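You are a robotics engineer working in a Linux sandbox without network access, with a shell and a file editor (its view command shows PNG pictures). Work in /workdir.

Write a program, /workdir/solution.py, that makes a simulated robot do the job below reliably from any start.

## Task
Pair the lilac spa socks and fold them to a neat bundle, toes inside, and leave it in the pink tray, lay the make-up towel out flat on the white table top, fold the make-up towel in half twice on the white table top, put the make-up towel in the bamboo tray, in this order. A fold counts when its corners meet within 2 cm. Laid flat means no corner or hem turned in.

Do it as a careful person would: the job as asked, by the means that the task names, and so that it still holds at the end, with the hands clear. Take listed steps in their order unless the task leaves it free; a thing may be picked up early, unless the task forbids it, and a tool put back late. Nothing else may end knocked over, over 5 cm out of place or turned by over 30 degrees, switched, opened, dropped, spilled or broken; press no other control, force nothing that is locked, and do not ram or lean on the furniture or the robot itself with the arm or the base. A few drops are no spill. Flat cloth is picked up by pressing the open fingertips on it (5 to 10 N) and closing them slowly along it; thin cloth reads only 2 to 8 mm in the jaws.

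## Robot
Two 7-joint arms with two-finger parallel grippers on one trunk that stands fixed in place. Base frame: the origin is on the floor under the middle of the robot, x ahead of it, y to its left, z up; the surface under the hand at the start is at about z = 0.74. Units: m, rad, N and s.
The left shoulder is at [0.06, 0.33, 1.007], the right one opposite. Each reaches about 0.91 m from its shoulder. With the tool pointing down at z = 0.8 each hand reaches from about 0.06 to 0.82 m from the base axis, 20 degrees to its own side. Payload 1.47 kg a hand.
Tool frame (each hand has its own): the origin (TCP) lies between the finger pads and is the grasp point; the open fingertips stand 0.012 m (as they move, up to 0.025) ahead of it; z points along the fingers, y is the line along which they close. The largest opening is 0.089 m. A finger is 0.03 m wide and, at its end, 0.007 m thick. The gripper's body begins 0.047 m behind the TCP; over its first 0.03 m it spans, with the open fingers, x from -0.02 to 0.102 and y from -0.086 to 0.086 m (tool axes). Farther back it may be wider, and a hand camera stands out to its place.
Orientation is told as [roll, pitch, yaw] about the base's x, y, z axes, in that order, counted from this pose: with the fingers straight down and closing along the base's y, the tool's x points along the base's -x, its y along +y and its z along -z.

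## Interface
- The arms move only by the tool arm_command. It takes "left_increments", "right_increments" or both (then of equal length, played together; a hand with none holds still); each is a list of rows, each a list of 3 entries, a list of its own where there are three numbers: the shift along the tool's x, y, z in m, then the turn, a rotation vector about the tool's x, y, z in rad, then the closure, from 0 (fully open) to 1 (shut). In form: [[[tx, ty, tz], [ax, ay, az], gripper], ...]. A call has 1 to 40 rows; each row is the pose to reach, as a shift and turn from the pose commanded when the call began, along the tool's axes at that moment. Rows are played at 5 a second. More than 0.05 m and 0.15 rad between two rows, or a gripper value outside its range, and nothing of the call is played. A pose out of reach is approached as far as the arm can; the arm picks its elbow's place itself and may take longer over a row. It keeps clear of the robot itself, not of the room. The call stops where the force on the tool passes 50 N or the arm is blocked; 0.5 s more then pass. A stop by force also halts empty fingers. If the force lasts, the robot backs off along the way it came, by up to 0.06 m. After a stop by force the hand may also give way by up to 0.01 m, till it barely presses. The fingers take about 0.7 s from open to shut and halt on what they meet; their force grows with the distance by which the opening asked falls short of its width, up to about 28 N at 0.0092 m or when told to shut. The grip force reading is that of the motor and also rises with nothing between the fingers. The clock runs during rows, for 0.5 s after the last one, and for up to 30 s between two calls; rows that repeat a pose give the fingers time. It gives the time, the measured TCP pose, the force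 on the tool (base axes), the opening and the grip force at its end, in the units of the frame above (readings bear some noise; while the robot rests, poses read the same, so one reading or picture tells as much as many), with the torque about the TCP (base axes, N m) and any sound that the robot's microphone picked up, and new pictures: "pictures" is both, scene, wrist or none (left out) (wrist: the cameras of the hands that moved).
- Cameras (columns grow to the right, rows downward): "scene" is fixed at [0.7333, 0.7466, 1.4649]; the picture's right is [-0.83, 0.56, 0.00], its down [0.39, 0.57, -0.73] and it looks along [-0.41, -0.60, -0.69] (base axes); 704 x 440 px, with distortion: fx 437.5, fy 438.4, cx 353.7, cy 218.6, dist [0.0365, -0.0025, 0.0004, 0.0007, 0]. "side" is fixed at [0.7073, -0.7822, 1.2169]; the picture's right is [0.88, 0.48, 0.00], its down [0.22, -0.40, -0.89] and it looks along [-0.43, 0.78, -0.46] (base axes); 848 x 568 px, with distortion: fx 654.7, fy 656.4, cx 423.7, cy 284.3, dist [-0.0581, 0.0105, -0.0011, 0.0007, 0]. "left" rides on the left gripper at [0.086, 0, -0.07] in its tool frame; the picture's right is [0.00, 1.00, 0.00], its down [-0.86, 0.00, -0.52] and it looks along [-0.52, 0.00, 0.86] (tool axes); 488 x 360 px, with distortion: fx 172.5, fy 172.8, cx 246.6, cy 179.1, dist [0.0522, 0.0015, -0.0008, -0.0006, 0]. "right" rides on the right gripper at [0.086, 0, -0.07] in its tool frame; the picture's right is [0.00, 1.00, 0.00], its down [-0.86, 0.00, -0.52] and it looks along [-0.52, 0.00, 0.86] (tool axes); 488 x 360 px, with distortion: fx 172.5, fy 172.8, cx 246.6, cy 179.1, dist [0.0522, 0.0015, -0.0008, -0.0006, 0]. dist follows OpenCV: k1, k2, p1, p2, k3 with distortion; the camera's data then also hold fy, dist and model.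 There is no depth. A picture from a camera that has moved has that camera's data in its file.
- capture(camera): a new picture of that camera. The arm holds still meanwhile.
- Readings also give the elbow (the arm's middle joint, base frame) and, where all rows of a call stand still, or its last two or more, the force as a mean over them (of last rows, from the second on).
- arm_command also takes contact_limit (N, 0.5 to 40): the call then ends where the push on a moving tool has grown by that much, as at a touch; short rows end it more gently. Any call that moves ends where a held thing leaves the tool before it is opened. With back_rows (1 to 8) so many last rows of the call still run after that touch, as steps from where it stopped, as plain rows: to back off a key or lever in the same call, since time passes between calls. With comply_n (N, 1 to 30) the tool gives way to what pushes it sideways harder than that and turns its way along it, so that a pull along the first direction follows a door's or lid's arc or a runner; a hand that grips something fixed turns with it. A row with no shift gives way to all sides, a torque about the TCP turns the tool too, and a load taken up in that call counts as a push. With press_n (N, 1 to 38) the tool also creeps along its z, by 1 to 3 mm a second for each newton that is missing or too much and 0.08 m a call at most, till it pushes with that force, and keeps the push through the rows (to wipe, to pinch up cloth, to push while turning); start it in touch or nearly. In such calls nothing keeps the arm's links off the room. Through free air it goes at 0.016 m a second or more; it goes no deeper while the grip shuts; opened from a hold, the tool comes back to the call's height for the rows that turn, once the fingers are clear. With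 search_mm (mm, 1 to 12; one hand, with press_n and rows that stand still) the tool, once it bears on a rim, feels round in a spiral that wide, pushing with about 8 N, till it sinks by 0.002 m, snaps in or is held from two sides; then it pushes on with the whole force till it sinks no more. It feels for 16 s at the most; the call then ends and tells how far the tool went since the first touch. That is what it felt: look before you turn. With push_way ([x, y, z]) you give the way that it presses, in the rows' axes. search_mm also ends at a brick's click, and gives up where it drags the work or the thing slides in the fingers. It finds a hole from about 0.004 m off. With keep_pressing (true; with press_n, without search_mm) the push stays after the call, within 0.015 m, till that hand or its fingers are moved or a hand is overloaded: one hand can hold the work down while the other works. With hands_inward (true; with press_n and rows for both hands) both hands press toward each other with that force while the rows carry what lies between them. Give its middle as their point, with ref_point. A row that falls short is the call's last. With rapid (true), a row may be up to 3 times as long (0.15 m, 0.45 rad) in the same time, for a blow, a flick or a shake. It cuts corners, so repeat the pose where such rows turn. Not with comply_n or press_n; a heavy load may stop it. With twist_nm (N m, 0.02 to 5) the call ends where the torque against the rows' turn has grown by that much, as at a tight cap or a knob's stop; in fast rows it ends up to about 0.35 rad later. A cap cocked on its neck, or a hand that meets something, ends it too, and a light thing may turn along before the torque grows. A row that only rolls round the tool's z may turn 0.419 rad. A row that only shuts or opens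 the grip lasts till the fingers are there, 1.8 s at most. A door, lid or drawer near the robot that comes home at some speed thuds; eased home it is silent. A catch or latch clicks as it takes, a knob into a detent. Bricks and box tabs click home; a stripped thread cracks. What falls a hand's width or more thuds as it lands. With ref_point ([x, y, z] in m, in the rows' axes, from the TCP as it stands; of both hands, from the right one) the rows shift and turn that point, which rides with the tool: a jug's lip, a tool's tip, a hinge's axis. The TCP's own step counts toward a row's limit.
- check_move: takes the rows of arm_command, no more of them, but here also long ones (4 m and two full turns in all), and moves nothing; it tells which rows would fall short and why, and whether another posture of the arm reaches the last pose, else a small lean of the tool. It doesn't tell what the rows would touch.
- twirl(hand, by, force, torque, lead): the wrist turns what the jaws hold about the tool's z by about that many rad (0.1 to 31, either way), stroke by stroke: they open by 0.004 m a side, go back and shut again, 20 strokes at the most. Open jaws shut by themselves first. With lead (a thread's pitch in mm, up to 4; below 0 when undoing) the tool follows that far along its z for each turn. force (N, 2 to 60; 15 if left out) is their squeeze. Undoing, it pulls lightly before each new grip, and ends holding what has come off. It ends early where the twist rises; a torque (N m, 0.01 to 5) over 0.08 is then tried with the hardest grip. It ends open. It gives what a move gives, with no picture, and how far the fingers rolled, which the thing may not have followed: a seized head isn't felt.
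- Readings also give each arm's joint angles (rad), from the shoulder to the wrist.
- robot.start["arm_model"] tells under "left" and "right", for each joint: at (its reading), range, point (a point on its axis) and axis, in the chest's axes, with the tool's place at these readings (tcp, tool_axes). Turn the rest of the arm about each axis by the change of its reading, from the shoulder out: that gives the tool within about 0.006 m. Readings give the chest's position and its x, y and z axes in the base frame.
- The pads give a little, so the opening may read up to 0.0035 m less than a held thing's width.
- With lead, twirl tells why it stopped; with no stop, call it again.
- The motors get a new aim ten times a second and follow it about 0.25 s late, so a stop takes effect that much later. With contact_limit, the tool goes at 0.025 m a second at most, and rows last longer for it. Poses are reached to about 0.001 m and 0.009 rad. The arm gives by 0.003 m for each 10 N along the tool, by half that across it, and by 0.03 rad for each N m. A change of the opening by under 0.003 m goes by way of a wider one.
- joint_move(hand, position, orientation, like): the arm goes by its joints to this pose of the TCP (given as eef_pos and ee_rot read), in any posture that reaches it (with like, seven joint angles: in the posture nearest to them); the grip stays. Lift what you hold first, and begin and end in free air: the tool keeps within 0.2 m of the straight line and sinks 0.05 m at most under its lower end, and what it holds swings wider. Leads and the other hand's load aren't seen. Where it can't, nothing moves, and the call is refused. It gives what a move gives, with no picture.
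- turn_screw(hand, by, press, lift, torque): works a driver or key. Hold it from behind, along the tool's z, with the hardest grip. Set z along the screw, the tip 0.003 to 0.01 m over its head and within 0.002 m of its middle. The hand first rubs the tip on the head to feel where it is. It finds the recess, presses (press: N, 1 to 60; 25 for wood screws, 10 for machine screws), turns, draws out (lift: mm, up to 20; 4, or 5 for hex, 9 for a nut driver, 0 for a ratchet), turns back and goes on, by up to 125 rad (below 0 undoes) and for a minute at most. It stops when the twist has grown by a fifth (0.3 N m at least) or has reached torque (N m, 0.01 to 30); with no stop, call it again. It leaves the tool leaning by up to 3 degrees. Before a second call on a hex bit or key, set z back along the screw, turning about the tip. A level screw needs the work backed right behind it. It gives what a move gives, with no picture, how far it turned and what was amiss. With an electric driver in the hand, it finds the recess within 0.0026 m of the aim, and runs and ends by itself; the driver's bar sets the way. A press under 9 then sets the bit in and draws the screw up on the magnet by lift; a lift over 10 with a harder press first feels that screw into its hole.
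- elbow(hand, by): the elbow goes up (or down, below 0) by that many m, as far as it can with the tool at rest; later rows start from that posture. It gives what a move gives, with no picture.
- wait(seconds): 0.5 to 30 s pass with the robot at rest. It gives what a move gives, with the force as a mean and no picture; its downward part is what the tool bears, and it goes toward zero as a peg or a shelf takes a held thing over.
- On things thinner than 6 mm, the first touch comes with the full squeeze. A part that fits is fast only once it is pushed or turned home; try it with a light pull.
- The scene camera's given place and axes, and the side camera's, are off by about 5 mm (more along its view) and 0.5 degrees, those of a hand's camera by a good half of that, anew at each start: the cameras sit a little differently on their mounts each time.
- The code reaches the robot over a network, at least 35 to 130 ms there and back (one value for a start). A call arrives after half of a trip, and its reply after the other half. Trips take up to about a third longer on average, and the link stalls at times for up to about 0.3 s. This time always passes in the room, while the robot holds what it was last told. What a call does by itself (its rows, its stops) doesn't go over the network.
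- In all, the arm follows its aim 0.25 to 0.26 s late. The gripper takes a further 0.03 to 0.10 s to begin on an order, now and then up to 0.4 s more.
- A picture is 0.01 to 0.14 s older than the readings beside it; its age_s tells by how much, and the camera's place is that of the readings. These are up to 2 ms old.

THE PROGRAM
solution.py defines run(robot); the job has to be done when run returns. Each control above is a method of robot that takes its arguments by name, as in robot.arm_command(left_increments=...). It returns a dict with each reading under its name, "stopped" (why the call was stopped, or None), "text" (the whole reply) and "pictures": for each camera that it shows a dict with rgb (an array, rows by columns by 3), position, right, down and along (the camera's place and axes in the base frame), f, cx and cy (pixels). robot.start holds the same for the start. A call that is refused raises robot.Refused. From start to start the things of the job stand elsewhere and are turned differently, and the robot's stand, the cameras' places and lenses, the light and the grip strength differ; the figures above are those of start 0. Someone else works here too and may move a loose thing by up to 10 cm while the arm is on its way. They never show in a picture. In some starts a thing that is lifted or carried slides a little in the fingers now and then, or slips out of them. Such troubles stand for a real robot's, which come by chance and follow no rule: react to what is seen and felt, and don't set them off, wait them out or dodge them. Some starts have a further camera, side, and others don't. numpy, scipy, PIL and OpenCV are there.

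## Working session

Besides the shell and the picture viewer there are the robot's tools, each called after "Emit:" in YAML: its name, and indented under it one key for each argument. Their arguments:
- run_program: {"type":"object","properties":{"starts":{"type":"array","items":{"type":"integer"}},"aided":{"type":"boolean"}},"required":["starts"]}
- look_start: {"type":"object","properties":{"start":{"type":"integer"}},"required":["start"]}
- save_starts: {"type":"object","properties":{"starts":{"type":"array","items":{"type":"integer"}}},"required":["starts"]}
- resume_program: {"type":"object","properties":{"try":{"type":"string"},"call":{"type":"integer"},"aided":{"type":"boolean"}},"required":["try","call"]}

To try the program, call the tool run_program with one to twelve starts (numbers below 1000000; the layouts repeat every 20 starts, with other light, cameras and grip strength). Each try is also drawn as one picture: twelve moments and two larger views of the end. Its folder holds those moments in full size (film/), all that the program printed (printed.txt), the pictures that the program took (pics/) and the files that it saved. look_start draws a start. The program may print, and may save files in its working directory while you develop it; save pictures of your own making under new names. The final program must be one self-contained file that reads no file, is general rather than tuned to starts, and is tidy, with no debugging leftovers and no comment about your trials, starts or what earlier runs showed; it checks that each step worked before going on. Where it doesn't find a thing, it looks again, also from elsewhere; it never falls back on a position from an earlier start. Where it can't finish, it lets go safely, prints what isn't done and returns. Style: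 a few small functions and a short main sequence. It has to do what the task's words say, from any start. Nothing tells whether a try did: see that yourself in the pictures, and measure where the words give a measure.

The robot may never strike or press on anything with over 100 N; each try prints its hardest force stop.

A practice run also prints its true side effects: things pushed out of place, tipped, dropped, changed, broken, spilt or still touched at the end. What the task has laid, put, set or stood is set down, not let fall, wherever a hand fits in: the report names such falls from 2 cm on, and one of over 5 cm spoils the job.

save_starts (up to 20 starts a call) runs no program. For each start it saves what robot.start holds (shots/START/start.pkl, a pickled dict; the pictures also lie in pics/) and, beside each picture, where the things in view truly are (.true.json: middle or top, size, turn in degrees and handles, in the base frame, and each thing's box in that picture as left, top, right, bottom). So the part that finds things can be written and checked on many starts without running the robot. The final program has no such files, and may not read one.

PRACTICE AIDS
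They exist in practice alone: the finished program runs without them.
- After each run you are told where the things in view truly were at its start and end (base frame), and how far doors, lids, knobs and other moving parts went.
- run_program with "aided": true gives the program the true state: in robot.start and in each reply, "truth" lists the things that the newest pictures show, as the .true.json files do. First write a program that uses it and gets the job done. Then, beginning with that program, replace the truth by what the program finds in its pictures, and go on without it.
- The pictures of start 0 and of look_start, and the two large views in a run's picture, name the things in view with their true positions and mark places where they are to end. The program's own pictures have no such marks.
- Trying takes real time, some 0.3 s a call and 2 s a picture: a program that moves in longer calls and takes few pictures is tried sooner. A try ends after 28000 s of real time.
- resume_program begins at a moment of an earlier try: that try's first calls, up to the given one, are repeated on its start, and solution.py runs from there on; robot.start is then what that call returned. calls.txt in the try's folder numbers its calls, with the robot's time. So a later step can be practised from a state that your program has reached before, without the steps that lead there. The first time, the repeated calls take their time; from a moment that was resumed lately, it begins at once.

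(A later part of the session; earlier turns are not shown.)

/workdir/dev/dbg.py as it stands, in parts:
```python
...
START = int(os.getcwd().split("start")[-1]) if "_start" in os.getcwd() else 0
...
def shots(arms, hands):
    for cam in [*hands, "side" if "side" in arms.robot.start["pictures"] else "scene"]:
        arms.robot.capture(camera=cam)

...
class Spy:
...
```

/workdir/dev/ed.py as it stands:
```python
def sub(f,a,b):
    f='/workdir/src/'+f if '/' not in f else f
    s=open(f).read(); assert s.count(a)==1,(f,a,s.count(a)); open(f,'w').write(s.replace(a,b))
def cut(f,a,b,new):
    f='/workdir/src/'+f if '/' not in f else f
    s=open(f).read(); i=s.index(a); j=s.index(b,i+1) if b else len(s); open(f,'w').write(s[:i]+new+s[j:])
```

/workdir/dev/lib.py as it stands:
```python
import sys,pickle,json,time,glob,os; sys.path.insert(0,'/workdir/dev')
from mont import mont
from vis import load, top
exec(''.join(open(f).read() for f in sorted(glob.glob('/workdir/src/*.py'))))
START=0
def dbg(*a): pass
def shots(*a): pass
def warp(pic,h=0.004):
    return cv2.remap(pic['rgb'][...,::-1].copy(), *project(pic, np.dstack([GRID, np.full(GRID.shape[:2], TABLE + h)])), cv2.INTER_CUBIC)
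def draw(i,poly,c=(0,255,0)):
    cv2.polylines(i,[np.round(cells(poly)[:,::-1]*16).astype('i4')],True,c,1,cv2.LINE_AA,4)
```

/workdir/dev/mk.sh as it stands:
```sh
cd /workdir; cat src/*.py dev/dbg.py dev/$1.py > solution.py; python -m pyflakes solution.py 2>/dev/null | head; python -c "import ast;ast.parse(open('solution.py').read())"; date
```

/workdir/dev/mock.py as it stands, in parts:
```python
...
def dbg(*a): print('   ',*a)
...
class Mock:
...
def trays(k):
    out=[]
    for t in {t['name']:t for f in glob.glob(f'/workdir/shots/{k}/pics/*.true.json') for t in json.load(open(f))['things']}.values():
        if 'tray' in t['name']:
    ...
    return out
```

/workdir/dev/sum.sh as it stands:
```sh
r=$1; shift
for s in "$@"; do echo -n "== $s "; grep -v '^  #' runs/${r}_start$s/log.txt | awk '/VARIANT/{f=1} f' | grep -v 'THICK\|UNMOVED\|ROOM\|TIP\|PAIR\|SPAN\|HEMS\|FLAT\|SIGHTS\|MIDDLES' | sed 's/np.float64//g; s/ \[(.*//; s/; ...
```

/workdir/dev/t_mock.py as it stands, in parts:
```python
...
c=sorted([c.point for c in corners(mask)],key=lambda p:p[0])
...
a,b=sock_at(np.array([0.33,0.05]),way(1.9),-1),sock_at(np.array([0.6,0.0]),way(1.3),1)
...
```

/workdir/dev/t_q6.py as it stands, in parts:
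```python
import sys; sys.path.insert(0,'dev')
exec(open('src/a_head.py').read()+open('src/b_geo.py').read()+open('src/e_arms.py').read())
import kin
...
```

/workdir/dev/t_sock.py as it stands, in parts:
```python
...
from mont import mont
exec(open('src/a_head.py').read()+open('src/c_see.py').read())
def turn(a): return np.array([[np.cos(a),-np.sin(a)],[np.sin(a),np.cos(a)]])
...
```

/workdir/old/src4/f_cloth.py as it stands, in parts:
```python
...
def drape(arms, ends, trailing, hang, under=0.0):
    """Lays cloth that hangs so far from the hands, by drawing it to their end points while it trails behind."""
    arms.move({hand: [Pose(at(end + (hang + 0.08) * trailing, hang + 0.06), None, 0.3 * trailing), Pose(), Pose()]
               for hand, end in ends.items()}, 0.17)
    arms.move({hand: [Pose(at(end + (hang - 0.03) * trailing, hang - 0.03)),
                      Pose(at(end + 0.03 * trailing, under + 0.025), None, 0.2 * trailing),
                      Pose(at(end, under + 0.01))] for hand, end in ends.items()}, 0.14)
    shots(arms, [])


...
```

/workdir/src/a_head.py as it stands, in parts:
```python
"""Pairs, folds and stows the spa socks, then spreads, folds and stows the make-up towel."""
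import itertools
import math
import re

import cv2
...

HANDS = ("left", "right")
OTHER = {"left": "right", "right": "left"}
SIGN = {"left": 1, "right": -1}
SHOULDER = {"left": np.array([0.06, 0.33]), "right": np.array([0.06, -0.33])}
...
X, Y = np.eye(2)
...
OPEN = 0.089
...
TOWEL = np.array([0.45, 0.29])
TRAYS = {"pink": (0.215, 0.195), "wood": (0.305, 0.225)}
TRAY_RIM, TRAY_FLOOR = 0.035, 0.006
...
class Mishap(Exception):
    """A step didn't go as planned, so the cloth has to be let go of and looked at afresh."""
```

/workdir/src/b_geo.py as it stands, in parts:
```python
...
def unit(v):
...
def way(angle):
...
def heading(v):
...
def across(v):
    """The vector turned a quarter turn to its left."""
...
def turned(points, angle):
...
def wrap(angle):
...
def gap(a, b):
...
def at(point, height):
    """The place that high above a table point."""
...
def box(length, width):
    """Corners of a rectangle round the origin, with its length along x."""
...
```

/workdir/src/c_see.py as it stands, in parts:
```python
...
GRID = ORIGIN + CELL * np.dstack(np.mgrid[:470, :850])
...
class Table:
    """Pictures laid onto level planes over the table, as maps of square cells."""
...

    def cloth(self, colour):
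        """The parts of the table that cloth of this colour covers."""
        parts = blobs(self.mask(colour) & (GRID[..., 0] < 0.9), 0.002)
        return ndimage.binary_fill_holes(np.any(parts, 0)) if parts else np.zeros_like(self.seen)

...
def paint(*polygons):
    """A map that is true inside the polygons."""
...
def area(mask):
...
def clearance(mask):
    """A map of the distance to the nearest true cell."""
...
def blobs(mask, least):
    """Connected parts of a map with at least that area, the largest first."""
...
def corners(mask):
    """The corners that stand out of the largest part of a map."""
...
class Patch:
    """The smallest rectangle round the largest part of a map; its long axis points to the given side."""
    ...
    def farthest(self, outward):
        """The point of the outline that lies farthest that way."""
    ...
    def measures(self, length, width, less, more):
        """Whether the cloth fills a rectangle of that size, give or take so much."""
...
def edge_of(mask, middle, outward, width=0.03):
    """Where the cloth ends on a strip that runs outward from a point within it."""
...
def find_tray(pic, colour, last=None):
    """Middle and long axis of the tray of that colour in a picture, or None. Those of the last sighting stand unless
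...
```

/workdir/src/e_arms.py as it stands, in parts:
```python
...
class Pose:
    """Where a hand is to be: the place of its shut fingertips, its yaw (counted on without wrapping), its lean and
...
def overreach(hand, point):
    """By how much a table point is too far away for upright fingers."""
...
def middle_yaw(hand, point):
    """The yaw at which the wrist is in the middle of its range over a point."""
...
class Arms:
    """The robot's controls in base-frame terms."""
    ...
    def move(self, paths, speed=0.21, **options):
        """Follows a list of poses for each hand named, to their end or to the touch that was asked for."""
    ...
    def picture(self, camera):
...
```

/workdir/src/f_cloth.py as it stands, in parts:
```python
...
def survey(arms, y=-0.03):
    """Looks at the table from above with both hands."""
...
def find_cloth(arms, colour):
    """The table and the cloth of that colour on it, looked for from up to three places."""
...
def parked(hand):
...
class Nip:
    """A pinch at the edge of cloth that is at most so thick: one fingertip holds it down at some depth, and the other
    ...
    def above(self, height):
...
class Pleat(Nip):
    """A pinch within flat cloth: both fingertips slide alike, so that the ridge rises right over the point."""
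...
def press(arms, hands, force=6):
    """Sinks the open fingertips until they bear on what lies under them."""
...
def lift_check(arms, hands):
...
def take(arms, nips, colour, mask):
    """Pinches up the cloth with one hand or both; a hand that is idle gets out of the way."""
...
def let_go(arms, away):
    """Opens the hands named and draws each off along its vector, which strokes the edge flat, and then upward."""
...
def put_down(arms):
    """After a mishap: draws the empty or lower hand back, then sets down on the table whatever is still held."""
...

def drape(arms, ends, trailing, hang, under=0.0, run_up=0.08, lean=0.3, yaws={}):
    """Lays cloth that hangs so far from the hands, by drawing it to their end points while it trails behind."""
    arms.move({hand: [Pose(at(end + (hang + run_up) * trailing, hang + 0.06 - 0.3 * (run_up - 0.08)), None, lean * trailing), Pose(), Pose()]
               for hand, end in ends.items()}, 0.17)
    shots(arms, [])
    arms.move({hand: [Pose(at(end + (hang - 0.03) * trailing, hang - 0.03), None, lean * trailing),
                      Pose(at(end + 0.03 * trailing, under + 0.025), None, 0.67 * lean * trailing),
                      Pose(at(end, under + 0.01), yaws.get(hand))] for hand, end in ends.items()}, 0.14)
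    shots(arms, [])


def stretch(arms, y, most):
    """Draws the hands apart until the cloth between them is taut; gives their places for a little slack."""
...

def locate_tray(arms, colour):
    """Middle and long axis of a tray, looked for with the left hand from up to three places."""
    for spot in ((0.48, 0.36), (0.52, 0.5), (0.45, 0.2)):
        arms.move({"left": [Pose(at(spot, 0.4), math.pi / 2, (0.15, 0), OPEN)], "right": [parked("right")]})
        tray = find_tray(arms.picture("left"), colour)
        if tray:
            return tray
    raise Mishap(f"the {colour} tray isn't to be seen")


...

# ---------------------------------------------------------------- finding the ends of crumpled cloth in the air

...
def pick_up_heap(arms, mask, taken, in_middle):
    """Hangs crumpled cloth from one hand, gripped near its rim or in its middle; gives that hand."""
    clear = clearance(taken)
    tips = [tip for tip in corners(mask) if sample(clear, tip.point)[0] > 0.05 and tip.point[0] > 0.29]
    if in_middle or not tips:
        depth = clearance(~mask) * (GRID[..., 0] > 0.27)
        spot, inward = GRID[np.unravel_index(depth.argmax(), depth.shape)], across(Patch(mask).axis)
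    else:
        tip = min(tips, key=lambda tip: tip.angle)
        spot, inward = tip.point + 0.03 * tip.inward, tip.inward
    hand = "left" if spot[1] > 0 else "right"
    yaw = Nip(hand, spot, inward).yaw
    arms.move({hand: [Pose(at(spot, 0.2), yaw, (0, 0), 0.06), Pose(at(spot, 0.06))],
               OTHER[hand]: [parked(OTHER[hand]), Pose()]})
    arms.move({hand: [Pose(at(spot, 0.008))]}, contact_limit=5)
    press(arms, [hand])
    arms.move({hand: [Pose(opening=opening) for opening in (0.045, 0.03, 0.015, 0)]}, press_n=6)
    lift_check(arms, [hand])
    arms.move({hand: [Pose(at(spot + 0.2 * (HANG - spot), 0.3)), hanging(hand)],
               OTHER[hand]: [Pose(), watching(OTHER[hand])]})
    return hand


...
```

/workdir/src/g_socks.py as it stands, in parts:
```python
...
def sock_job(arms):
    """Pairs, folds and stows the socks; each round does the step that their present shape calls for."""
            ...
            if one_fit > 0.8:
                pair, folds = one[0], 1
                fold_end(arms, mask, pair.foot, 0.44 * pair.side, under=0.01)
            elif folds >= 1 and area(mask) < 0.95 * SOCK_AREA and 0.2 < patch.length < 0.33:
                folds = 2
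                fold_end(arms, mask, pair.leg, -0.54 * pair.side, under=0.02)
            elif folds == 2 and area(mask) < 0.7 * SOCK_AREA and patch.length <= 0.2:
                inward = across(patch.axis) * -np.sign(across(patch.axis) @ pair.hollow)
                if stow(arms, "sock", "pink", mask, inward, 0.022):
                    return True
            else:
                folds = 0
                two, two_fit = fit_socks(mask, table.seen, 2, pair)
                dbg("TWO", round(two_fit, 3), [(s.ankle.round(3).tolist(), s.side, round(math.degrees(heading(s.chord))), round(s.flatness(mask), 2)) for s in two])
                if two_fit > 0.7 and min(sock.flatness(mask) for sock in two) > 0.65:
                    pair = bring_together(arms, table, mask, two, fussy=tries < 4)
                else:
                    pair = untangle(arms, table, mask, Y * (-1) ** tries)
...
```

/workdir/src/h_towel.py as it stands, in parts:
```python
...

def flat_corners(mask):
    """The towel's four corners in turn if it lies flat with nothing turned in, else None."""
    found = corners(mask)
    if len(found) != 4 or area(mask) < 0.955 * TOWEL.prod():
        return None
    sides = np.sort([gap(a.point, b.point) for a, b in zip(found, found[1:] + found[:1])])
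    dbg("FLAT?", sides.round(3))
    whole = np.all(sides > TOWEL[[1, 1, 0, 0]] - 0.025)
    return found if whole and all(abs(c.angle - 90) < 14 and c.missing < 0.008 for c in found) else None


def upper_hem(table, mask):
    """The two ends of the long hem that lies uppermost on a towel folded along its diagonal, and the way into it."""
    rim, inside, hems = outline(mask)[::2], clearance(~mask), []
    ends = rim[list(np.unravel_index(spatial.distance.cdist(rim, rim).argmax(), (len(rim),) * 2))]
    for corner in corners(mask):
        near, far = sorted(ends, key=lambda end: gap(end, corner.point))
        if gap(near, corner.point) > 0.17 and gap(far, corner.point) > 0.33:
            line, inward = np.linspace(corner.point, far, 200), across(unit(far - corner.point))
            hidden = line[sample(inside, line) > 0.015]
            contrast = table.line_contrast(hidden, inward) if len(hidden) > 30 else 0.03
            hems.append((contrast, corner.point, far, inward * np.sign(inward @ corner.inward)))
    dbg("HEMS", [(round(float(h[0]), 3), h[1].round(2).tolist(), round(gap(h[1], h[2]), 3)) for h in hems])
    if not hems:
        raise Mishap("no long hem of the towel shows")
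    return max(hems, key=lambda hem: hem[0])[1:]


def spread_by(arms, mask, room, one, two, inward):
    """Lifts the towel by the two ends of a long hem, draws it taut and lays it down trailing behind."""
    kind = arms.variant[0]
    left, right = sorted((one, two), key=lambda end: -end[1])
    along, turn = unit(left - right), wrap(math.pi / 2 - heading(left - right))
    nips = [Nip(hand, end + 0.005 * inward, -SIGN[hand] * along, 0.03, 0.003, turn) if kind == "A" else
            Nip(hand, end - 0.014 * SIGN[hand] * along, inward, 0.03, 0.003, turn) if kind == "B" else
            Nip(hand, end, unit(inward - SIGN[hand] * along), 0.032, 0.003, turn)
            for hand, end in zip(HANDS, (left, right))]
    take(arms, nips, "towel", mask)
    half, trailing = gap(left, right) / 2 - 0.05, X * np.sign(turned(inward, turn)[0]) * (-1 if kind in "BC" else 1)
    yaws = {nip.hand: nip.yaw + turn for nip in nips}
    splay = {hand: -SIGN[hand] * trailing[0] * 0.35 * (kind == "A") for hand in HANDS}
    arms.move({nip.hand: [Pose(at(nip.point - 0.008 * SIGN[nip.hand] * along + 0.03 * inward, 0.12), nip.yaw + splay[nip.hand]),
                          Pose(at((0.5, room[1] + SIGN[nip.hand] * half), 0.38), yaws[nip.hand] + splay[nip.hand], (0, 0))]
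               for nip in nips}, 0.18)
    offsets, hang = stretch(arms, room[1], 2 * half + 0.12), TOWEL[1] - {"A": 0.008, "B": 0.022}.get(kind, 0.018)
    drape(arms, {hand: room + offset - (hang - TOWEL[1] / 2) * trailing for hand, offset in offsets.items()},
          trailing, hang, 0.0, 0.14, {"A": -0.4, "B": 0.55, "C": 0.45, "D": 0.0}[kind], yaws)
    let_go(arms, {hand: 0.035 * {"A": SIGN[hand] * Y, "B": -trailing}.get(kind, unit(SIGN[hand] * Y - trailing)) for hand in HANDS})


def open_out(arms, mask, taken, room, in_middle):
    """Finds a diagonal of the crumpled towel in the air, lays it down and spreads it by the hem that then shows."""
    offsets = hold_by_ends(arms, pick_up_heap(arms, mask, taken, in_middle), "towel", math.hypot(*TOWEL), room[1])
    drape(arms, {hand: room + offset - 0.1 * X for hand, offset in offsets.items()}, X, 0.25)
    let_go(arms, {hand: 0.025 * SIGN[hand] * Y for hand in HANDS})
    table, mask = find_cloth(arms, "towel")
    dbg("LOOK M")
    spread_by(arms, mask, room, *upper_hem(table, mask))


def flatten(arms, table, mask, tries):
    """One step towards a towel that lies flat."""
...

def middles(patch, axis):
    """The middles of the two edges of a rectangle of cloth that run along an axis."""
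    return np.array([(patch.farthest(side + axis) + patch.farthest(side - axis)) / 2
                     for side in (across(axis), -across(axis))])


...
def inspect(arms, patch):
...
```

View /workdir/dev/a.png

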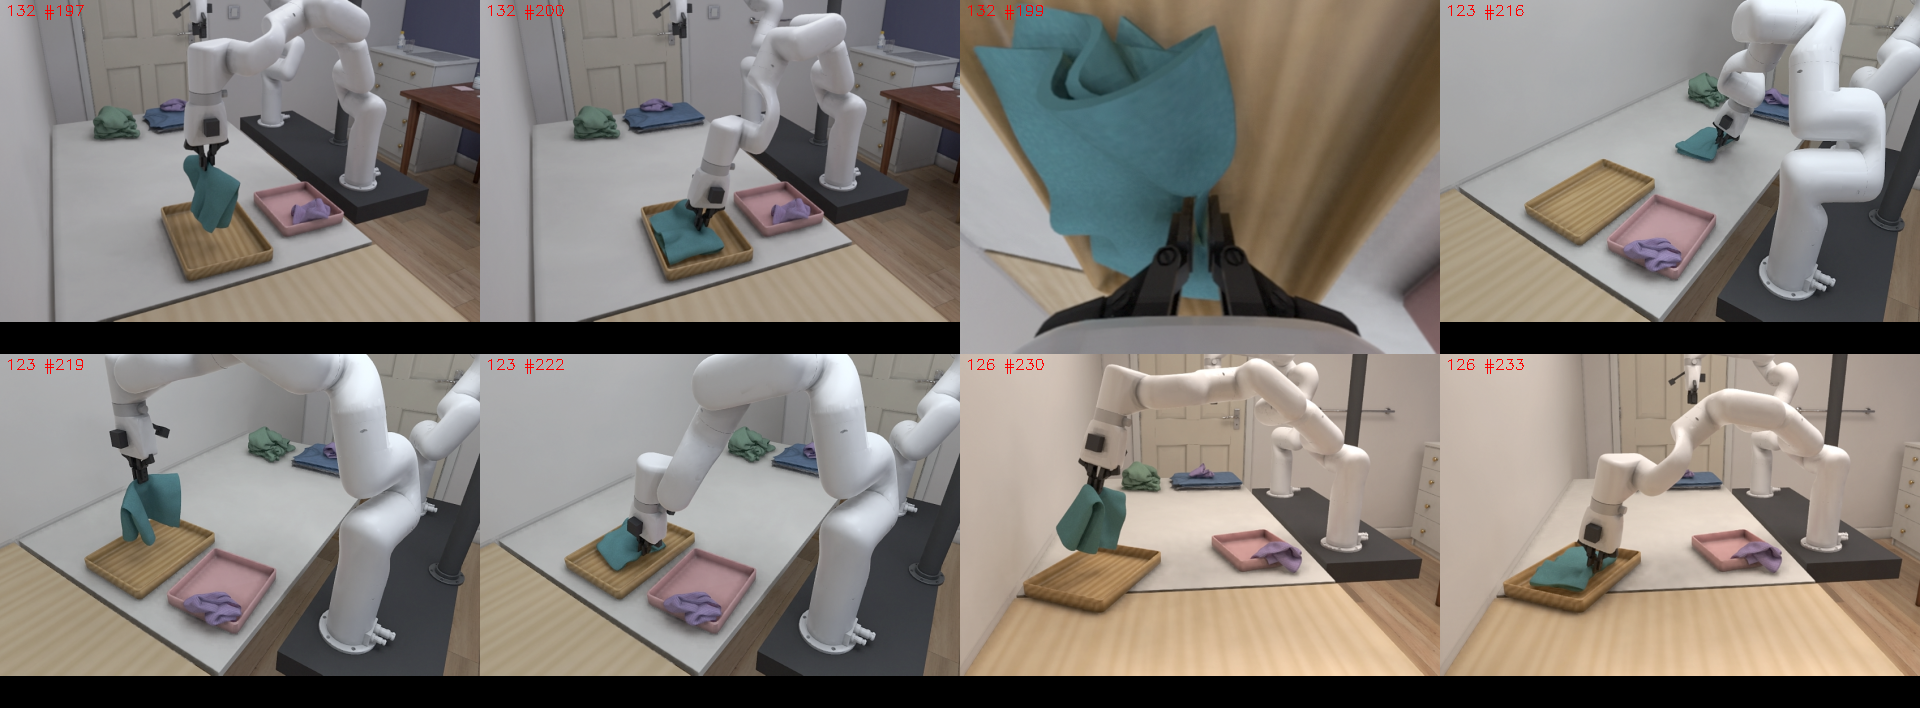

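```bash
cd /workdir; python - <<'E'
exec(open('dev/ed.py').read())
sub('c_see.py','''    def cloth(self, colour):
        """The parts of the table that cloth of this colour covers."""
        parts = blobs(self.mask(colour) & (GRID[..., 0] < 0.9), 0.002)
''','''    def cloth(self, colour, tray=False):
        """The parts of the table, short of the wall, or of a tray that cloth of this colour covers."""
        parts = blobs(self.mask(colour) & ((GRID[..., 0] < 0.9) | tray), 0.002)
''')
sub('f_cloth.py','run_up=0.08, lean=0.3, yaws={}):','run_up=0.08, lean=0.3):')
sub('f_cloth.py','''    arms.move({hand: [Pose(at(end + (hang + run_up) * trailing, hang + 0.06 - 0.3 * (run_up - 0.08)), None, lean * trailing), Pose(), Pose()]
               for hand, end in ends.items()}, 0.17)
''','''    arms.move({hand: [Pose(at(end + (hang + run_up) * trailing, hang + 0.084 - 0.3 * run_up), None, lean * trailing),
                      Pose(), Pose()] for hand, end in ends.items()}, 0.17)
''')
sub('f_cloth.py','Pose(at(end, under + 0.01), yaws.get(hand))]','Pose(at(end, under + 0.01))]')
cut('f_cloth.py','def locate_tray','# ---------------------------------------------------------------- finding the ends','''def pinch_heap(arms, hand, spot, closing):
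    """Pinches up cloth of unknown height from above."""
    arms.move({hand: [Pose(at(spot, 0.2), Nip(hand, spot, closing).yaw, (0, 0), 0.06), Pose(at(spot, 0.06))],
               OTHER[hand]: [parked(OTHER[hand]), Pose()]})
    arms.move({hand: [Pose(at(spot, 0.008))]}, contact_limit=5)
    press(arms, [hand])
    arms.move({hand: [Pose(opening=opening) for opening in (0.045, 0.03, 0.015, 0)]}, press_n=6)
    lift_check(arms, [hand])


# ---------------------------------------------------------------- the trays

class Tray:
    """A tray, whose middle and long axis are looked for with the left hand from up to three places."""

    def __init__(self, arms, colour):
        self.colour = colour
        for spot in ((0.48, 0.36), (0.52, 0.5), (0.45, 0.2)):
            arms.move({"left": [Pose(at(spot, 0.4), math.pi / 2, (0.15, 0), OPEN)], "right": [parked("right")]})
            found = find_tray(arms.picture("left"), colour)
            if found:
                self.centre, self.axis = found
                return
        raise Mishap(f"the {colour} tray isn't to be seen")

    def update(self, pic):
        self.centre, self.axis = find_tray(pic, self.colour, (self.centre, self.axis))

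    def footprint(self):
        return paint(self.centre + turned(box(*TRAYS[self.colour]), heading(self.axis)))

    def cloth(self, arms, colour):
        """Looks into the tray; gives the cloth of that colour in and around it."""
        out = unit(self.centre - SHOULDER["left"])
        arms.move({"left": [Pose(at(self.centre - 0.08 * out, 0.3), middle_yaw("left", self.centre), 0.45 * out, OPEN)]})
        pic = arms.picture("left")
        self.update(pic)
        return Table([pic], (TRAY_FLOOR + 0.01,)).cloth(colour, self.footprint())


def half_turn(old, new):
    """The least turn that brings one axis into line with another."""
    return wrap(2 * (heading(new) - heading(old))) / 2


def lay_in_tray(arms, tray, colour, mask, inward, thick, depth):
    """Grips all layers of folded cloth from one side and sets it down in the tray."""
    pack = Patch(mask)
    edge = edge_of(mask, pack.centre, -inward, 0.06)
    turn = min(half_turn(pack.axis, tray.axis) + math.pi * np.array([-1, 0, 1]),
               key=lambda turn: 0.006 * abs(turn) + overreach("left", tray.centre + turned(edge - pack.centre, turn)))
    nip = Nip("left", edge, inward, depth, thick, turn, tray.centre)
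    hang = gap(nip.point, edge_of(mask, pack.centre, inward, 0.06))
    take(arms, [nip], colour, mask)
    height = 0.06 + 1.3 * hang
    arms.move({"left": [Pose(at(nip.point + 0.3 * hang * inward, height), None, 0.3 * inward),
                        Pose(at(tray.centre, height), nip.yaw + turn, (0, 0))]}, 0.13)
    tray.update(arms.picture("left"))
    shots(arms, [])
    turn += half_turn(turned(pack.axis, turn), tray.axis)
    end, inward = tray.centre + turned(nip.point - pack.centre, turn), turned(inward, turn)
    arms.move({"left": [Pose(at(end + (hang - 0.02) * inward, height), nip.yaw + turn, 0.3 * inward),
                        Pose(at(end + (hang - 0.02) * inward, hang + 0.02)),
                        Pose(at(end, TRAY_FLOOR + 0.01 + thick / 2), None, 0.25 * inward)]}, 0.08)
    shots(arms, ["left"])
    arms.move({"left": [Pose(at(end - 0.015 * inward, TRAY_FLOOR + 0.012 + thick / 2), opening=0.04)]})
    let_go(arms, {"left": 0 * inward})


def empty_tray(arms, tray, colour):
    """Brings cloth that lies in the tray or over its rim back to the table."""
    for _ in range(4):
        mask, inside = tray.cloth(arms, colour), tray.footprint()
        if not (mask & inside).any():
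            return
        depth = np.minimum(clearance(~mask), clearance(inside) + clearance(~inside) - 0.04)
        spot = GRID[np.unravel_index(depth.argmax(), depth.shape)]
        dbg("EMPTY", spot)
        with contextlib.suppress(Mishap):
            pinch_heap(arms, "left", spot, across(unit(spot - SHOULDER["left"])))
            arms.move({"left": [Pose(at(spot, 0.38), None, (0, 0))]}, 0.15)
        put_down(arms)


def stow(arms, colour, tray_colour, mask, grip, intact):
    """Puts folded cloth in a tray and tells whether it lies inside, still intact. If not, it is taken out again."""
    tray = Tray(arms, tray_colour)
    try:
        lay_in_tray(arms, tray, colour, mask, *grip)
        mask = tray.cloth(arms, colour)
        dbg("TRAY", tray_colour, "end", tray.centre.round(3), round(area(mask & ~tray.footprint()), 4), mask.any() and [round(float(v), 3) for v in (Patch(mask).length, Patch(mask).width, Patch(mask).filled, area(mask))])
        if mask.any() and area(mask & ~tray.footprint()) < 0.0005 and intact(Patch(mask)):
            return True
    except Mishap as mishap:
        dbg("MISHAP", mishap)
        put_down(arms)
    empty_tray(arms, tray, colour)
    return False


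''')
sub('f_cloth.py','''    yaw = Nip(hand, spot, inward).yaw
    arms.move({hand: [Pose(at(spot, 0.2), yaw, (0, 0), 0.06), Pose(at(spot, 0.06))],
               OTHER[hand]: [parked(OTHER[hand]), Pose()]})
    arms.move({hand: [Pose(at(spot, 0.008))]}, contact_limit=5)
    press(arms, [hand])
    arms.move({hand: [Pose(opening=opening) for opening in (0.045, 0.03, 0.015, 0)]}, press_n=6)
    lift_check(arms, [hand])
''','''    pinch_heap(arms, hand, spot, inward)
''')
sub('a_head.py','import itertools\n','import contextlib\nimport itertools\n')
sub('g_socks.py','''                if stow(arms, "sock", "pink", mask, inward, 0.022):
''','''                if stow(arms, "sock", "pink", mask, (inward, 0.022, 0.068), lambda bundle: bundle.length < 0.22):
''')
cut('h_towel.py','def spread_by','def open_out','''def spread_by(arms, mask, room, one, two, inward):
    """Lifts the towel by the two ends of a long hem, draws it taut and lays it down on its other face."""
    left, right = sorted((one, two), key=lambda end: -end[1])
    along, turn = unit(left - right), wrap(math.pi / 2 - heading(left - right))
    nips = [Nip(hand, end - 0.014 * SIGN[hand] * along, inward, 0.03, 0.003, turn)
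            for hand, end in zip(HANDS, (left, right))]
    take(arms, nips, "towel", mask)
    half, trailing = gap(left, right) / 2 - 0.05, -X * np.sign(turned(inward, turn)[0])
    arms.move({nip.hand: [Pose(at(nip.point - 0.008 * SIGN[nip.hand] * along + 0.03 * inward, 0.12)),
                          Pose(at((0.5, room[1] + SIGN[nip.hand] * half), 0.38), nip.yaw + turn, (0, 0))]
               for nip in nips}, 0.18)
    offsets, hang = stretch(arms, room[1], 2 * half + 0.12), TOWEL[1] - 0.022
    drape(arms, {hand: room + offset - (hang - TOWEL[1] / 2) * trailing for hand, offset in offsets.items()},
          trailing, hang, run_up=0.14, lean=0.55)
    let_go(arms, {hand: -0.035 * trailing for hand in HANDS})


''')
cut('h_towel.py','def middles',None,'''def sight(arms, patch):
    """The towel's outline as seen from two opposite sides, so that the camera's errors cancel in a mean."""
    middle, sights = middle_yaw("left", patch.centre), []
    offset = (heading(across(patch.axis)) - middle) % math.pi
    for turn in np.clip([offset - math.pi, offset], -2.8, 2.8):
        arms.move({"left": [Pose(at(patch.centre, 0.31), middle + turn, (0, 0), OPEN)], "right": [parked("right")]})
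        mask = Table([arms.picture("left")]).cloth("towel")
        if not mask.any():
            raise Mishap("the towel isn't where it was expected")
        sights.append(Patch(mask, patch.axis))
    dbg("SIGHT", [[round(float(v), 4) for v in (s.length, s.width, s.filled)] for s in sights])
    return sights


def fold_hanging(arms, mask, sights, onward, thick, shift):
    """Lifts the towel by the middles of its long edges, so that its halves hang together, and lays it down with
    the crease pointing onward."""
    middles = [np.mean([patch.farthest(side + way_along) for patch in sights for way_along in (onward, -onward)], 0)
               for side in (across(onward), -across(onward))]
    ends = dict(zip(HANDS, sorted(middles, key=lambda end: -end.sum())))
    ways = {hand: unit(ends[hand] - ends[OTHER[hand]]) for hand in HANDS}
    points = {hand: edge_of(mask, ends[hand] - 0.04 * out, out) - 0.013 * out + shift * onward
              for hand, out in ways.items()}
    close = gap(*middles) < 0.26
    take(arms, [Pleat(hand, points[hand], onward, 0.05, -out * close) for hand, out in ways.items()], "towel", mask)
    hang = sights[0].length / 2 - 0.02
    points = {hand: point - 0.002 * ways[hand] for hand, point in points.items()}
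    arms.move({hand: [Pose(at(point, hang + 0.06), None, (0, 0))] for hand, point in points.items()}, 0.13)
    drape(arms, {hand: point + 0.45 * hang * onward for hand, point in points.items()}, -onward, hang, thick, 0.1, 0.5)
    let_go(arms, {hand: 0.035 * onward for hand in HANDS})


def towel_job(arms):
    """Spreads, folds and stows the towel; each round does the step that its present shape calls for."""
    creases = []
    for tries in range(TOWEL_ROUNDS):
        try:
            table, mask = find_cloth(arms, "towel")
            patch = Patch(mask)
            dbg("LOOK", arms.robot.n, len(creases), round(area(mask), 4), round(patch.length, 3), round(patch.width, 3), round(patch.filled, 2), [(round(c.angle), round(1000 * c.missing)) for c in corners(mask)])
            if lies_flat(mask):
                creases = [patch.axis]
                fold_hanging(arms, mask, sight(arms, patch), creases[0], 0.0, -0.001)
            elif creases and patch.measures(TOWEL[1], TOWEL[0] / 2, 0.02, 0.02):
                creases[1:] = [Patch(mask, X).axis * arms.variant[0]]
                sights = sight(arms, patch)
                inspect(arms, [patch.farthest(side * creases[1] - creases[0]) for side in (1, -1)])
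                fold_hanging(arms, mask, sights, creases[1], 0.004, arms.variant[1])
            elif len(creases) == 2 and patch.measures(TOWEL[0] / 2, TOWEL[1] / 2, 0.02, 0.03):
                if try_stows(arms, mask, creases):
                    return True
            else:
                creases = []
                flatten(arms, table, mask, tries)
        except Mishap as mishap:
            dbg("MISHAP", mishap)
            put_down(arms)
    return False
''')
cut('h_towel.py','def flat_corners','def upper_hem','''TOWEL_ROUNDS = 30


def lies_flat(mask):
    """Whether the towel shows its full size and four whole corners."""
    found = corners(mask)
    if len(found) != 4 or area(mask) < 0.955 * TOWEL.prod():
        return False
    sides = np.sort([gap(a.point, b.point) for a, b in zip(found, found[1:] + found[:1])])
    dbg("FLAT?", sides.round(3))
    return all(sides > TOWEL[[1, 1, 0, 0]] - 0.025) and all(abs(c.angle - 90) < 14 and c.missing < 0.008 for c in found)


''')
E
grep -h "^TRAY pink end" runs/012_start*/log.txt | sed 's/np.float64//g'; cat dev/mock.py | head -80; cat dev/t_mock.py
```

```text
TRAY pink end [0.364 0.408] 0.0 [0.154, 0.11, (0.831), 0.158, 0.115, (0.828)]
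TRAY pink end [0.416 0.384] 0.0 [0.152, 0.115, (0.809), 0.155, 0.115, (0.825)]
TRAY pink end [0.384 0.392] 0.0 [0.152, 0.118, (0.827), 0.148, 0.114, (0.843)]
TRAY pink end [0.372 0.404] 0.0 [0.154, 0.112, (0.821), 0.153, 0.118, (0.813)]
TRAY pink end [0.372 0.376] 0.0 [0.154, 0.105, (0.81), 0.143, 0.11, (0.837)]
TRAY pink end [0.32 0.4 ] 0.0 [0.146, 0.126, (0.834), 0.138, 0.126, (0.854)]
TRAY pink end [0.344 0.44 ] 0.0 [0.157, 0.132, (0.851), 0.153, 0.128, (0.861)]
TRAY pink end [0.372 0.424] 0.0 [0.15, 0.108, (0.823), 0.144, 0.116, (0.828)]
TRAY pink end [0.32  0.312] 0.0 [0.156, 0.116, (0.82), 0.145, 0.122, (0.848)]
TRAY pink end [0.3   0.376] 0.0 [0.144, 0.116, (0.835), 0.14, 0.117, (0.843)]
TRAY pink end [0.452 0.332] 0.0 [0.154, 0.121, (0.831), 0.146, 0.121, (0.834)]
exec(open('/workdir/dev/lib.py').read())
import kin
def dbg(*a): print('   ',*a)
COL={'sock':(150,125,185),'towel':(50,120,120),'pink':(205,140,150),'wood':(200,155,90)}
class Mock:
    class Refused(Exception): pass
    def __init__(s,k=0,ik=False):
        s.start=pickle.load(open(f'/workdir/shots/{k}/start.pkl','rb')); s.n=0; s.t=0; s.ik=ik
        s.r={k:v for k,v in s.start.items() if k!='pictures'}; s.polys=[]
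        s.q={h:np.array(s.r[h+'_joint angles']) for h in HANDS}
    def R(s,h): return Rotation.from_euler('xyz',s.r[h+'_ee_rot']).as_matrix()@DOWN
    def arm_command(s,**kw):
        s.r=dict(s.r); s.n+=1
        for h in HANDS:
            rows=kw.get(h+'_increments')
            if not rows: continue
            assert len(rows)<=40
            R,p=s.R(h),np.array(s.r[h+'_eef_pos']); a,b=np.zeros(3),Rotation.identity()
            for t,w,g in rows:
                w=Rotation.from_rotvec(w)
                assert gap(t,a)<0.05 and (w*b.inv()).magnitude()<0.15,(gap(t,a),(w*b.inv()).magnitude())
                a,b=np.array(t),w
                if s.ik:
                    q,e=kin.ik(h,p+R@a,R@b.as_matrix(),np.clip(s.q[h],*(np.array(kin.M[h]['range']).T+[[1e-4],[-1e-4]]))); s.q[h]=q
                    if e>0.003 or q[5]<0.1: print('   IK',s.n,h,(p+R@a).round(2),round(e,3),q.round(1))
            s.r[h+'_eef_pos']=p+R@a; s.r[h+'_ee_rot']=Rotation.from_matrix(R@b.as_matrix()@DOWN).as_euler('xyz')
            if 'press_n' in kw: s.r[h+'_eef_pos'][2]=min(s.r[h+'_eef_pos'][2],0.765)
            s.r[h+'_width']=max(OPEN*(1-g),0.004); s.r[h+'_force']=np.array([0,0,kw.get('press_n',0)]); n=len(rows)
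        s.t+=n/5+0.6; s.r.update(stopped=None,text='')
        return s.r
    def joint_move(s,hand,position,orientation,like):
        s.r=dict(s.r); s.r[hand+'_eef_pos']=np.array(position); s.r[hand+'_ee_rot']=np.array(orientation); s.r[hand+'_joint angles']=np.array(like); s.q[hand]=np.array(like); return s.r
    def capture(s,camera):
        p=dict(s.start['pictures'][camera]); R=s.R(camera)
        p.update(position=s.r[camera+'_eef_pos']+R@[0.086,0,-0.07],right=R@[0,1,0],down=R@unit([-0.86,0,-0.52]),along=R@unit([-0.52,0,0.86]),dist=np.zeros(5))
        v,u=np.mgrid[:360,:488]; d=p['along']+((u-p['cx'])/p['f'])[...,None]*p['right']+((v-p['cy'])/p['fy'])[...,None]*p['down']
        P=p['position']+d*((TABLE+0.004-p['position'][2])/np.minimum(d[...,2],-1e-3))[...,None]
        rgb=np.full((360,488,3),(200,190,180),'u1')
        for c,poly in s.polys: rgb[sample(paint(poly),P.reshape(-1,3)).reshape(360,488)>0.5]=COL[c]
        p['rgb']=rgb; return {'pictures':{camera:p}}
def trays(k):
    out=[]
    for t in {t['name']:t for f in glob.glob(f'/workdir/shots/{k}/pics/*.true.json') for t in json.load(open(f))['things']}.values():
        if 'tray' in t['name']:
            c='pink' if 'pink' in t['name'] else 'wood'; out.append((c,(t.get('centre') or t['top'])[:2]+turned(box(*TRAYS[c]),math.radians(t['yaw']))))
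    return out
exec(open('/workdir/dev/mock.py').read())
def setup(polys,k=0):
    m=Mock(k,len(sys.argv)>1); m.polys=trays(k)+polys; A=Arms(m); return (m,A)+find_cloth(A,polys[0][0])
tw=np.array([0.5,-0.08])+turned(box(0.45,0.29),1.5)
m,A,T,mask=setup([('towel',tw)]); p=Patch(mask)
c=sorted([c.point for c in corners(mask)],key=lambda p:p[0])
for v in 'ABCD':
    for pts,i in ((c[:2],X),(c[2:],-X)):
        A.variant=v; spread_by(A,mask,np.array([0.5,-0.08]),*pts,i); print(v,m.t)
survey(A); fold_hanging(A,mask,p,p.axis,0.036); print(m.t)
m,A,T,mask=setup([('towel',np.array([0.5,-0.08])+turned(box(0.225,0.29),1.5))]); fold_hanging(A,mask,Patch(mask),-Patch(mask,X).axis,0.048); print(m.t)
m,A,T,mask=setup([('towel',np.array([0.5,-0.08])+turned(box(0.225,0.145),1.5))],19); p=Patch(mask); inspect(A,p); stow(A,'towel','wood',mask,-across(p.axis),0.008,0.035); print(m.t)
exec(open('/workdir/dev/tow.py').read())
a,b=sock_at(np.array([0.33,0.05]),way(1.9),-1),sock_at(np.array([0.6,0.0]),way(1.3),1)
m,A,T,mask=setup([('sock',a.shape),('sock',b.shape)]); dump_socks(A); print(m.t)
```

```bash
cd /workdir; cat > dev/var.py <<'E'

def inspect(arms, points):
    centre = np.mean(points, 0)
    for point in points:
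        out = unit(point - arms.last_centre)
        middle = middle_yaw("right", point); yaw = middle + np.clip(wrap(heading(-out) - middle), -2.7, 2.7)
        arms.move({"left": [parked("left")], "right": [Pose(at(point + 0.086 * way(yaw), 0.08), yaw, (0, 0), OPEN)]}, 0.24)
        arms.picture("right"); dbg("INSPECT", point.round(4).tolist())
        arms.move({"right": [Pose(at(point - 0.014 * way(yaw), 0.05))]}, 0.24)
        arms.picture("right"); dbg("OBLIQUE", point.round(4).tolist())
    arms.move({"right": [Pose(at(point, 0.3))]}, 0.24)

_sight = sight
def sight(arms, patch):
    arms.last_centre = patch.centre
    return _sight(arms, patch)

class Fake:
    def __init__(s, patch): s.centre, s.axis = np.array([0.5, 0.0]), patch.axis
    def update(s, pic): pass

def try_stows(arms, mask, creases):
    sides = arms.variant[2].split()
    for k, side in enumerate(sides):
        patch = Patch(mask, creases[0]); one = patch.axis; two = across(one) * np.sign(across(one) @ creases[1])
        sight(arms, patch); inspect(arms, [patch.farthest(-one - two)])
        if patch.filled < 0.85: side = sides[-1]
        inward = {"A": -two, "B": two, "C": -one, "D": one}[side[0]]
        grip = inward, 0.012, int(side[1:]) / 1000
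        dbg("SIDE", side, k)
        if side is sides[-1]:
            ok = stow(arms, "towel", "wood", mask, grip, lambda pack: pack.measures(TOWEL[0] / 2, TOWEL[1] / 2, 0.025, 0.03))
            if not ok: print("fetched back"); raise SystemExit_()
            return ok
        lay_in_tray(arms, Fake(patch), "towel", mask, *grip)
        _, mask = find_cloth(arms, "towel"); p = Patch(mask)
        dbg("LOOK", arms.robot.n, "V", round(area(mask), 4), round(p.length, 3), round(p.width, 3), round(p.filled, 2))

VARIANTS = dict(zip([142, 157, 159, 146, 154, 151, 155, 150, 141, 153, 140, 145], [
    (1, 0.0, "D45"), (-1, 0.003, "C50"), (1, 0.003, "C50 D45"), (-1, 0.0, "D55 C50"), (1, 0.0, "B50 D55"), (-1, 0.003, "D45 A60 C50"),
    (1, 0.003, "C50 D35 B50"), (-1, 0.0, "D35 C40 D45"), (1, 0.0, "D55 B50 C60"), (-1, 0.003, "C60 D45 D55"), (1, 0.003, "D45 C50 A60"), (-1, 0.0, "C40 D55 D35")]))

def run(robot):
    try:
        arms = Arms(Spy(robot))
        arms.variant = VARIANTS[START]
        print("socks", sock_job(arms))
        dbg("VARIANT", arms.variant)
        print(arms.variant, towel_job(arms))
    except SystemExit_:
        print("capped")
    except Exception:
        dbg(traceback.format_exc()); raise
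E
sed -i 's/^CAP = .*/CAP = 4600/' dev/dbg.py
cat > dev/t_mock.py <<'E'
exec(open('/workdir/dev/mock.py').read())
class SystemExit_(Exception): pass
exec(open('/workdir/dev/var.py').read())
def setup(polys,k=0):
    m=Mock(k,len(sys.argv)>1); m.polys=trays(k)+polys; A=Arms(m); return (m,A)+find_cloth(A,polys[0][0])
tw=np.array([0.5,-0.08])+turned(box(0.45,0.29),1.5)
m,A,T,mask=setup([('towel',tw)]); p=Patch(mask)
c=sorted([c.point for c in corners(mask)],key=lambda p:p[0])
print(lies_flat(mask))
spread_by(A,mask,np.array([0.5,-0.08]),*c[:2],X); print(m.t)
survey(A); fold_hanging(A,mask,sight(A,p),p.axis,0,0); print(m.t)
for sg in (1,-1):
    m,A,T,mask=setup([('towel',np.array([0.5,-0.08])+turned(box(0.225,0.29),1.5))]); p=Patch(mask); s=sight(A,p); inspect(A,[p.farthest(X-Y),p.farthest(-X-Y)]); fold_hanging(A,mask,s,sg*Patch(mask,X).axis,0.004,0); print(m.t)
for k,v in ((2,"C50 D45"),(19,"C50")):
    m,A,T,mask=setup([('towel',np.array([0.5,-0.08])+turned(box(0.225,0.145),1.5))],k); A.variant=(1,0,v)
    try: try_stows(A,mask,[Y,X])
    except SystemExit_: pass
    print(m.t)
tr=Tray(A,'wood'); m.polys.append(('towel',tr.centre+turned(box(0.2,0.15),1))); empty_tray(A,tr,'towel')
E
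time python dev/t_mock.py ik 2>&1 | cut -c1-200 | awk '/IK/{k=$2 $3; if(k==p) next; p=k} 1' | head -90
```

```text
    FLAT? [0.288 0.289 0.446 0.448]
True
    UNMOVED left 0.0007
    UNMOVED right 0.0004
    THICK 0.0024 0.003 [-0.  0.]
    THICK 0.0024 0.003 [-0.  0.]
    SPAN 0.4682721691817412
32.8
    SIGHT [[0.4532, 0.2907, 0.9987], [0.4532, 0.2907, 0.9987]]
    UNMOVED left 0.0017
    UNMOVED right 0.0018
    THICK 0.0031 0.0 [-0.  0.]
    THICK 0.0031 0.0 [-0.  0.]
70.6
    SIGHT [[0.2927, 0.2279, 0.9915], [0.2929, 0.2281, 0.9911]]
    INSPECT [0.636, -0.2012]
    OBLIQUE [0.636, -0.2012]
    INSPECT [0.3487, -0.1819]
    OBLIQUE [0.3487, -0.1819]
    UNMOVED left 0.0016
    UNMOVED right 0.0017
    THICK 0.0031 0.0 [0. 0.]
    THICK 0.0031 0.0 [0. 0.]
46.199999999999996
    SIGHT [[0.2927, 0.2279, 0.9915], [0.2929, 0.2281, 0.9911]]
    INSPECT [0.636, -0.2012]
    OBLIQUE [0.636, -0.2012]
    INSPECT [0.3487, -0.1819]
    OBLIQUE [0.3487, -0.1819]
    UNMOVED left 0.0017
    UNMOVED right 0.0016
    THICK 0.0031 0.0 [-0. -0.]
    THICK 0.0031 0.0 [-0. -0.]
46.199999999999996
    SIGHT [[0.231, 0.1481, 0.9888], [0.2312, 0.148, 0.9886]]
    INSPECT [0.4187, -0.1854]
    OBLIQUE [0.4187, -0.1854]
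    SIDE C50 0
    UNMOVED left -0.0011
    THICK 0.0072 0.012 [ 0. -0.]
    LOOK 21 V 0.0338 0.231 0.149 0.98
    SIGHT [[0.231, 0.1481, 0.9888], [0.2312, 0.148, 0.9886]]
    INSPECT [0.4187, -0.1854]
    OBLIQUE [0.4187, -0.1854]
    SIDE D45 1
    TRAY wood 1.01 [0.816 0.572] 110
    UNMOVED left -0.0012
    THICK 0.0062 0.012 [-0.  0.]
    BARE 0.0063
    TRAY wood 1.1 [0.836 0.588] 110
    BARE 0.0015
    TRAY wood end [0.836 0.588] 0.0 False
    BARE 0.0015
fetched back
108.39999999999996
    SIGHT [[0.231, 0.1481, 0.9888], [0.2312, 0.148, 0.9886]]
    INSPECT [0.4187, -0.1854]
    OBLIQUE [0.4187, -0.1854]
    SIDE C50 0
    TRAY wood 1.05 [0.8   0.484] 38
    UNMOVED left -0.0011
    THICK 0.0072 0.012 [ 0. -0.]
    BARE 0.0046
    TRAY wood 0.97 [0.812 0.496] 38
    BARE 0.002
    TRAY wood end [0.812 0.496] 0.0177 [0.223, 0.11, 0.72, 0.018]
    BARE 0.002
fetched back
63.8
    TRAY wood 1.05 [0.8   0.484] 38
    BARE 0.0033
    TRAY wood 0.61 [0.808 0.492] 38
    EMPTY [0.802 0.488]
    BARE 0.0018
    EMPTY [0.8   0.486]
    BARE 0.0018
    EMPTY [0.8   0.486]
    BARE 0.0018
    EMPTY [0.8   0.486]
real	3m24.781s
user	3m16.839s
sys	0m1.621s
```

```bash
cd /workdir; sh dev/mk.sh var
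```

```text
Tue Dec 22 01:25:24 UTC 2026
```

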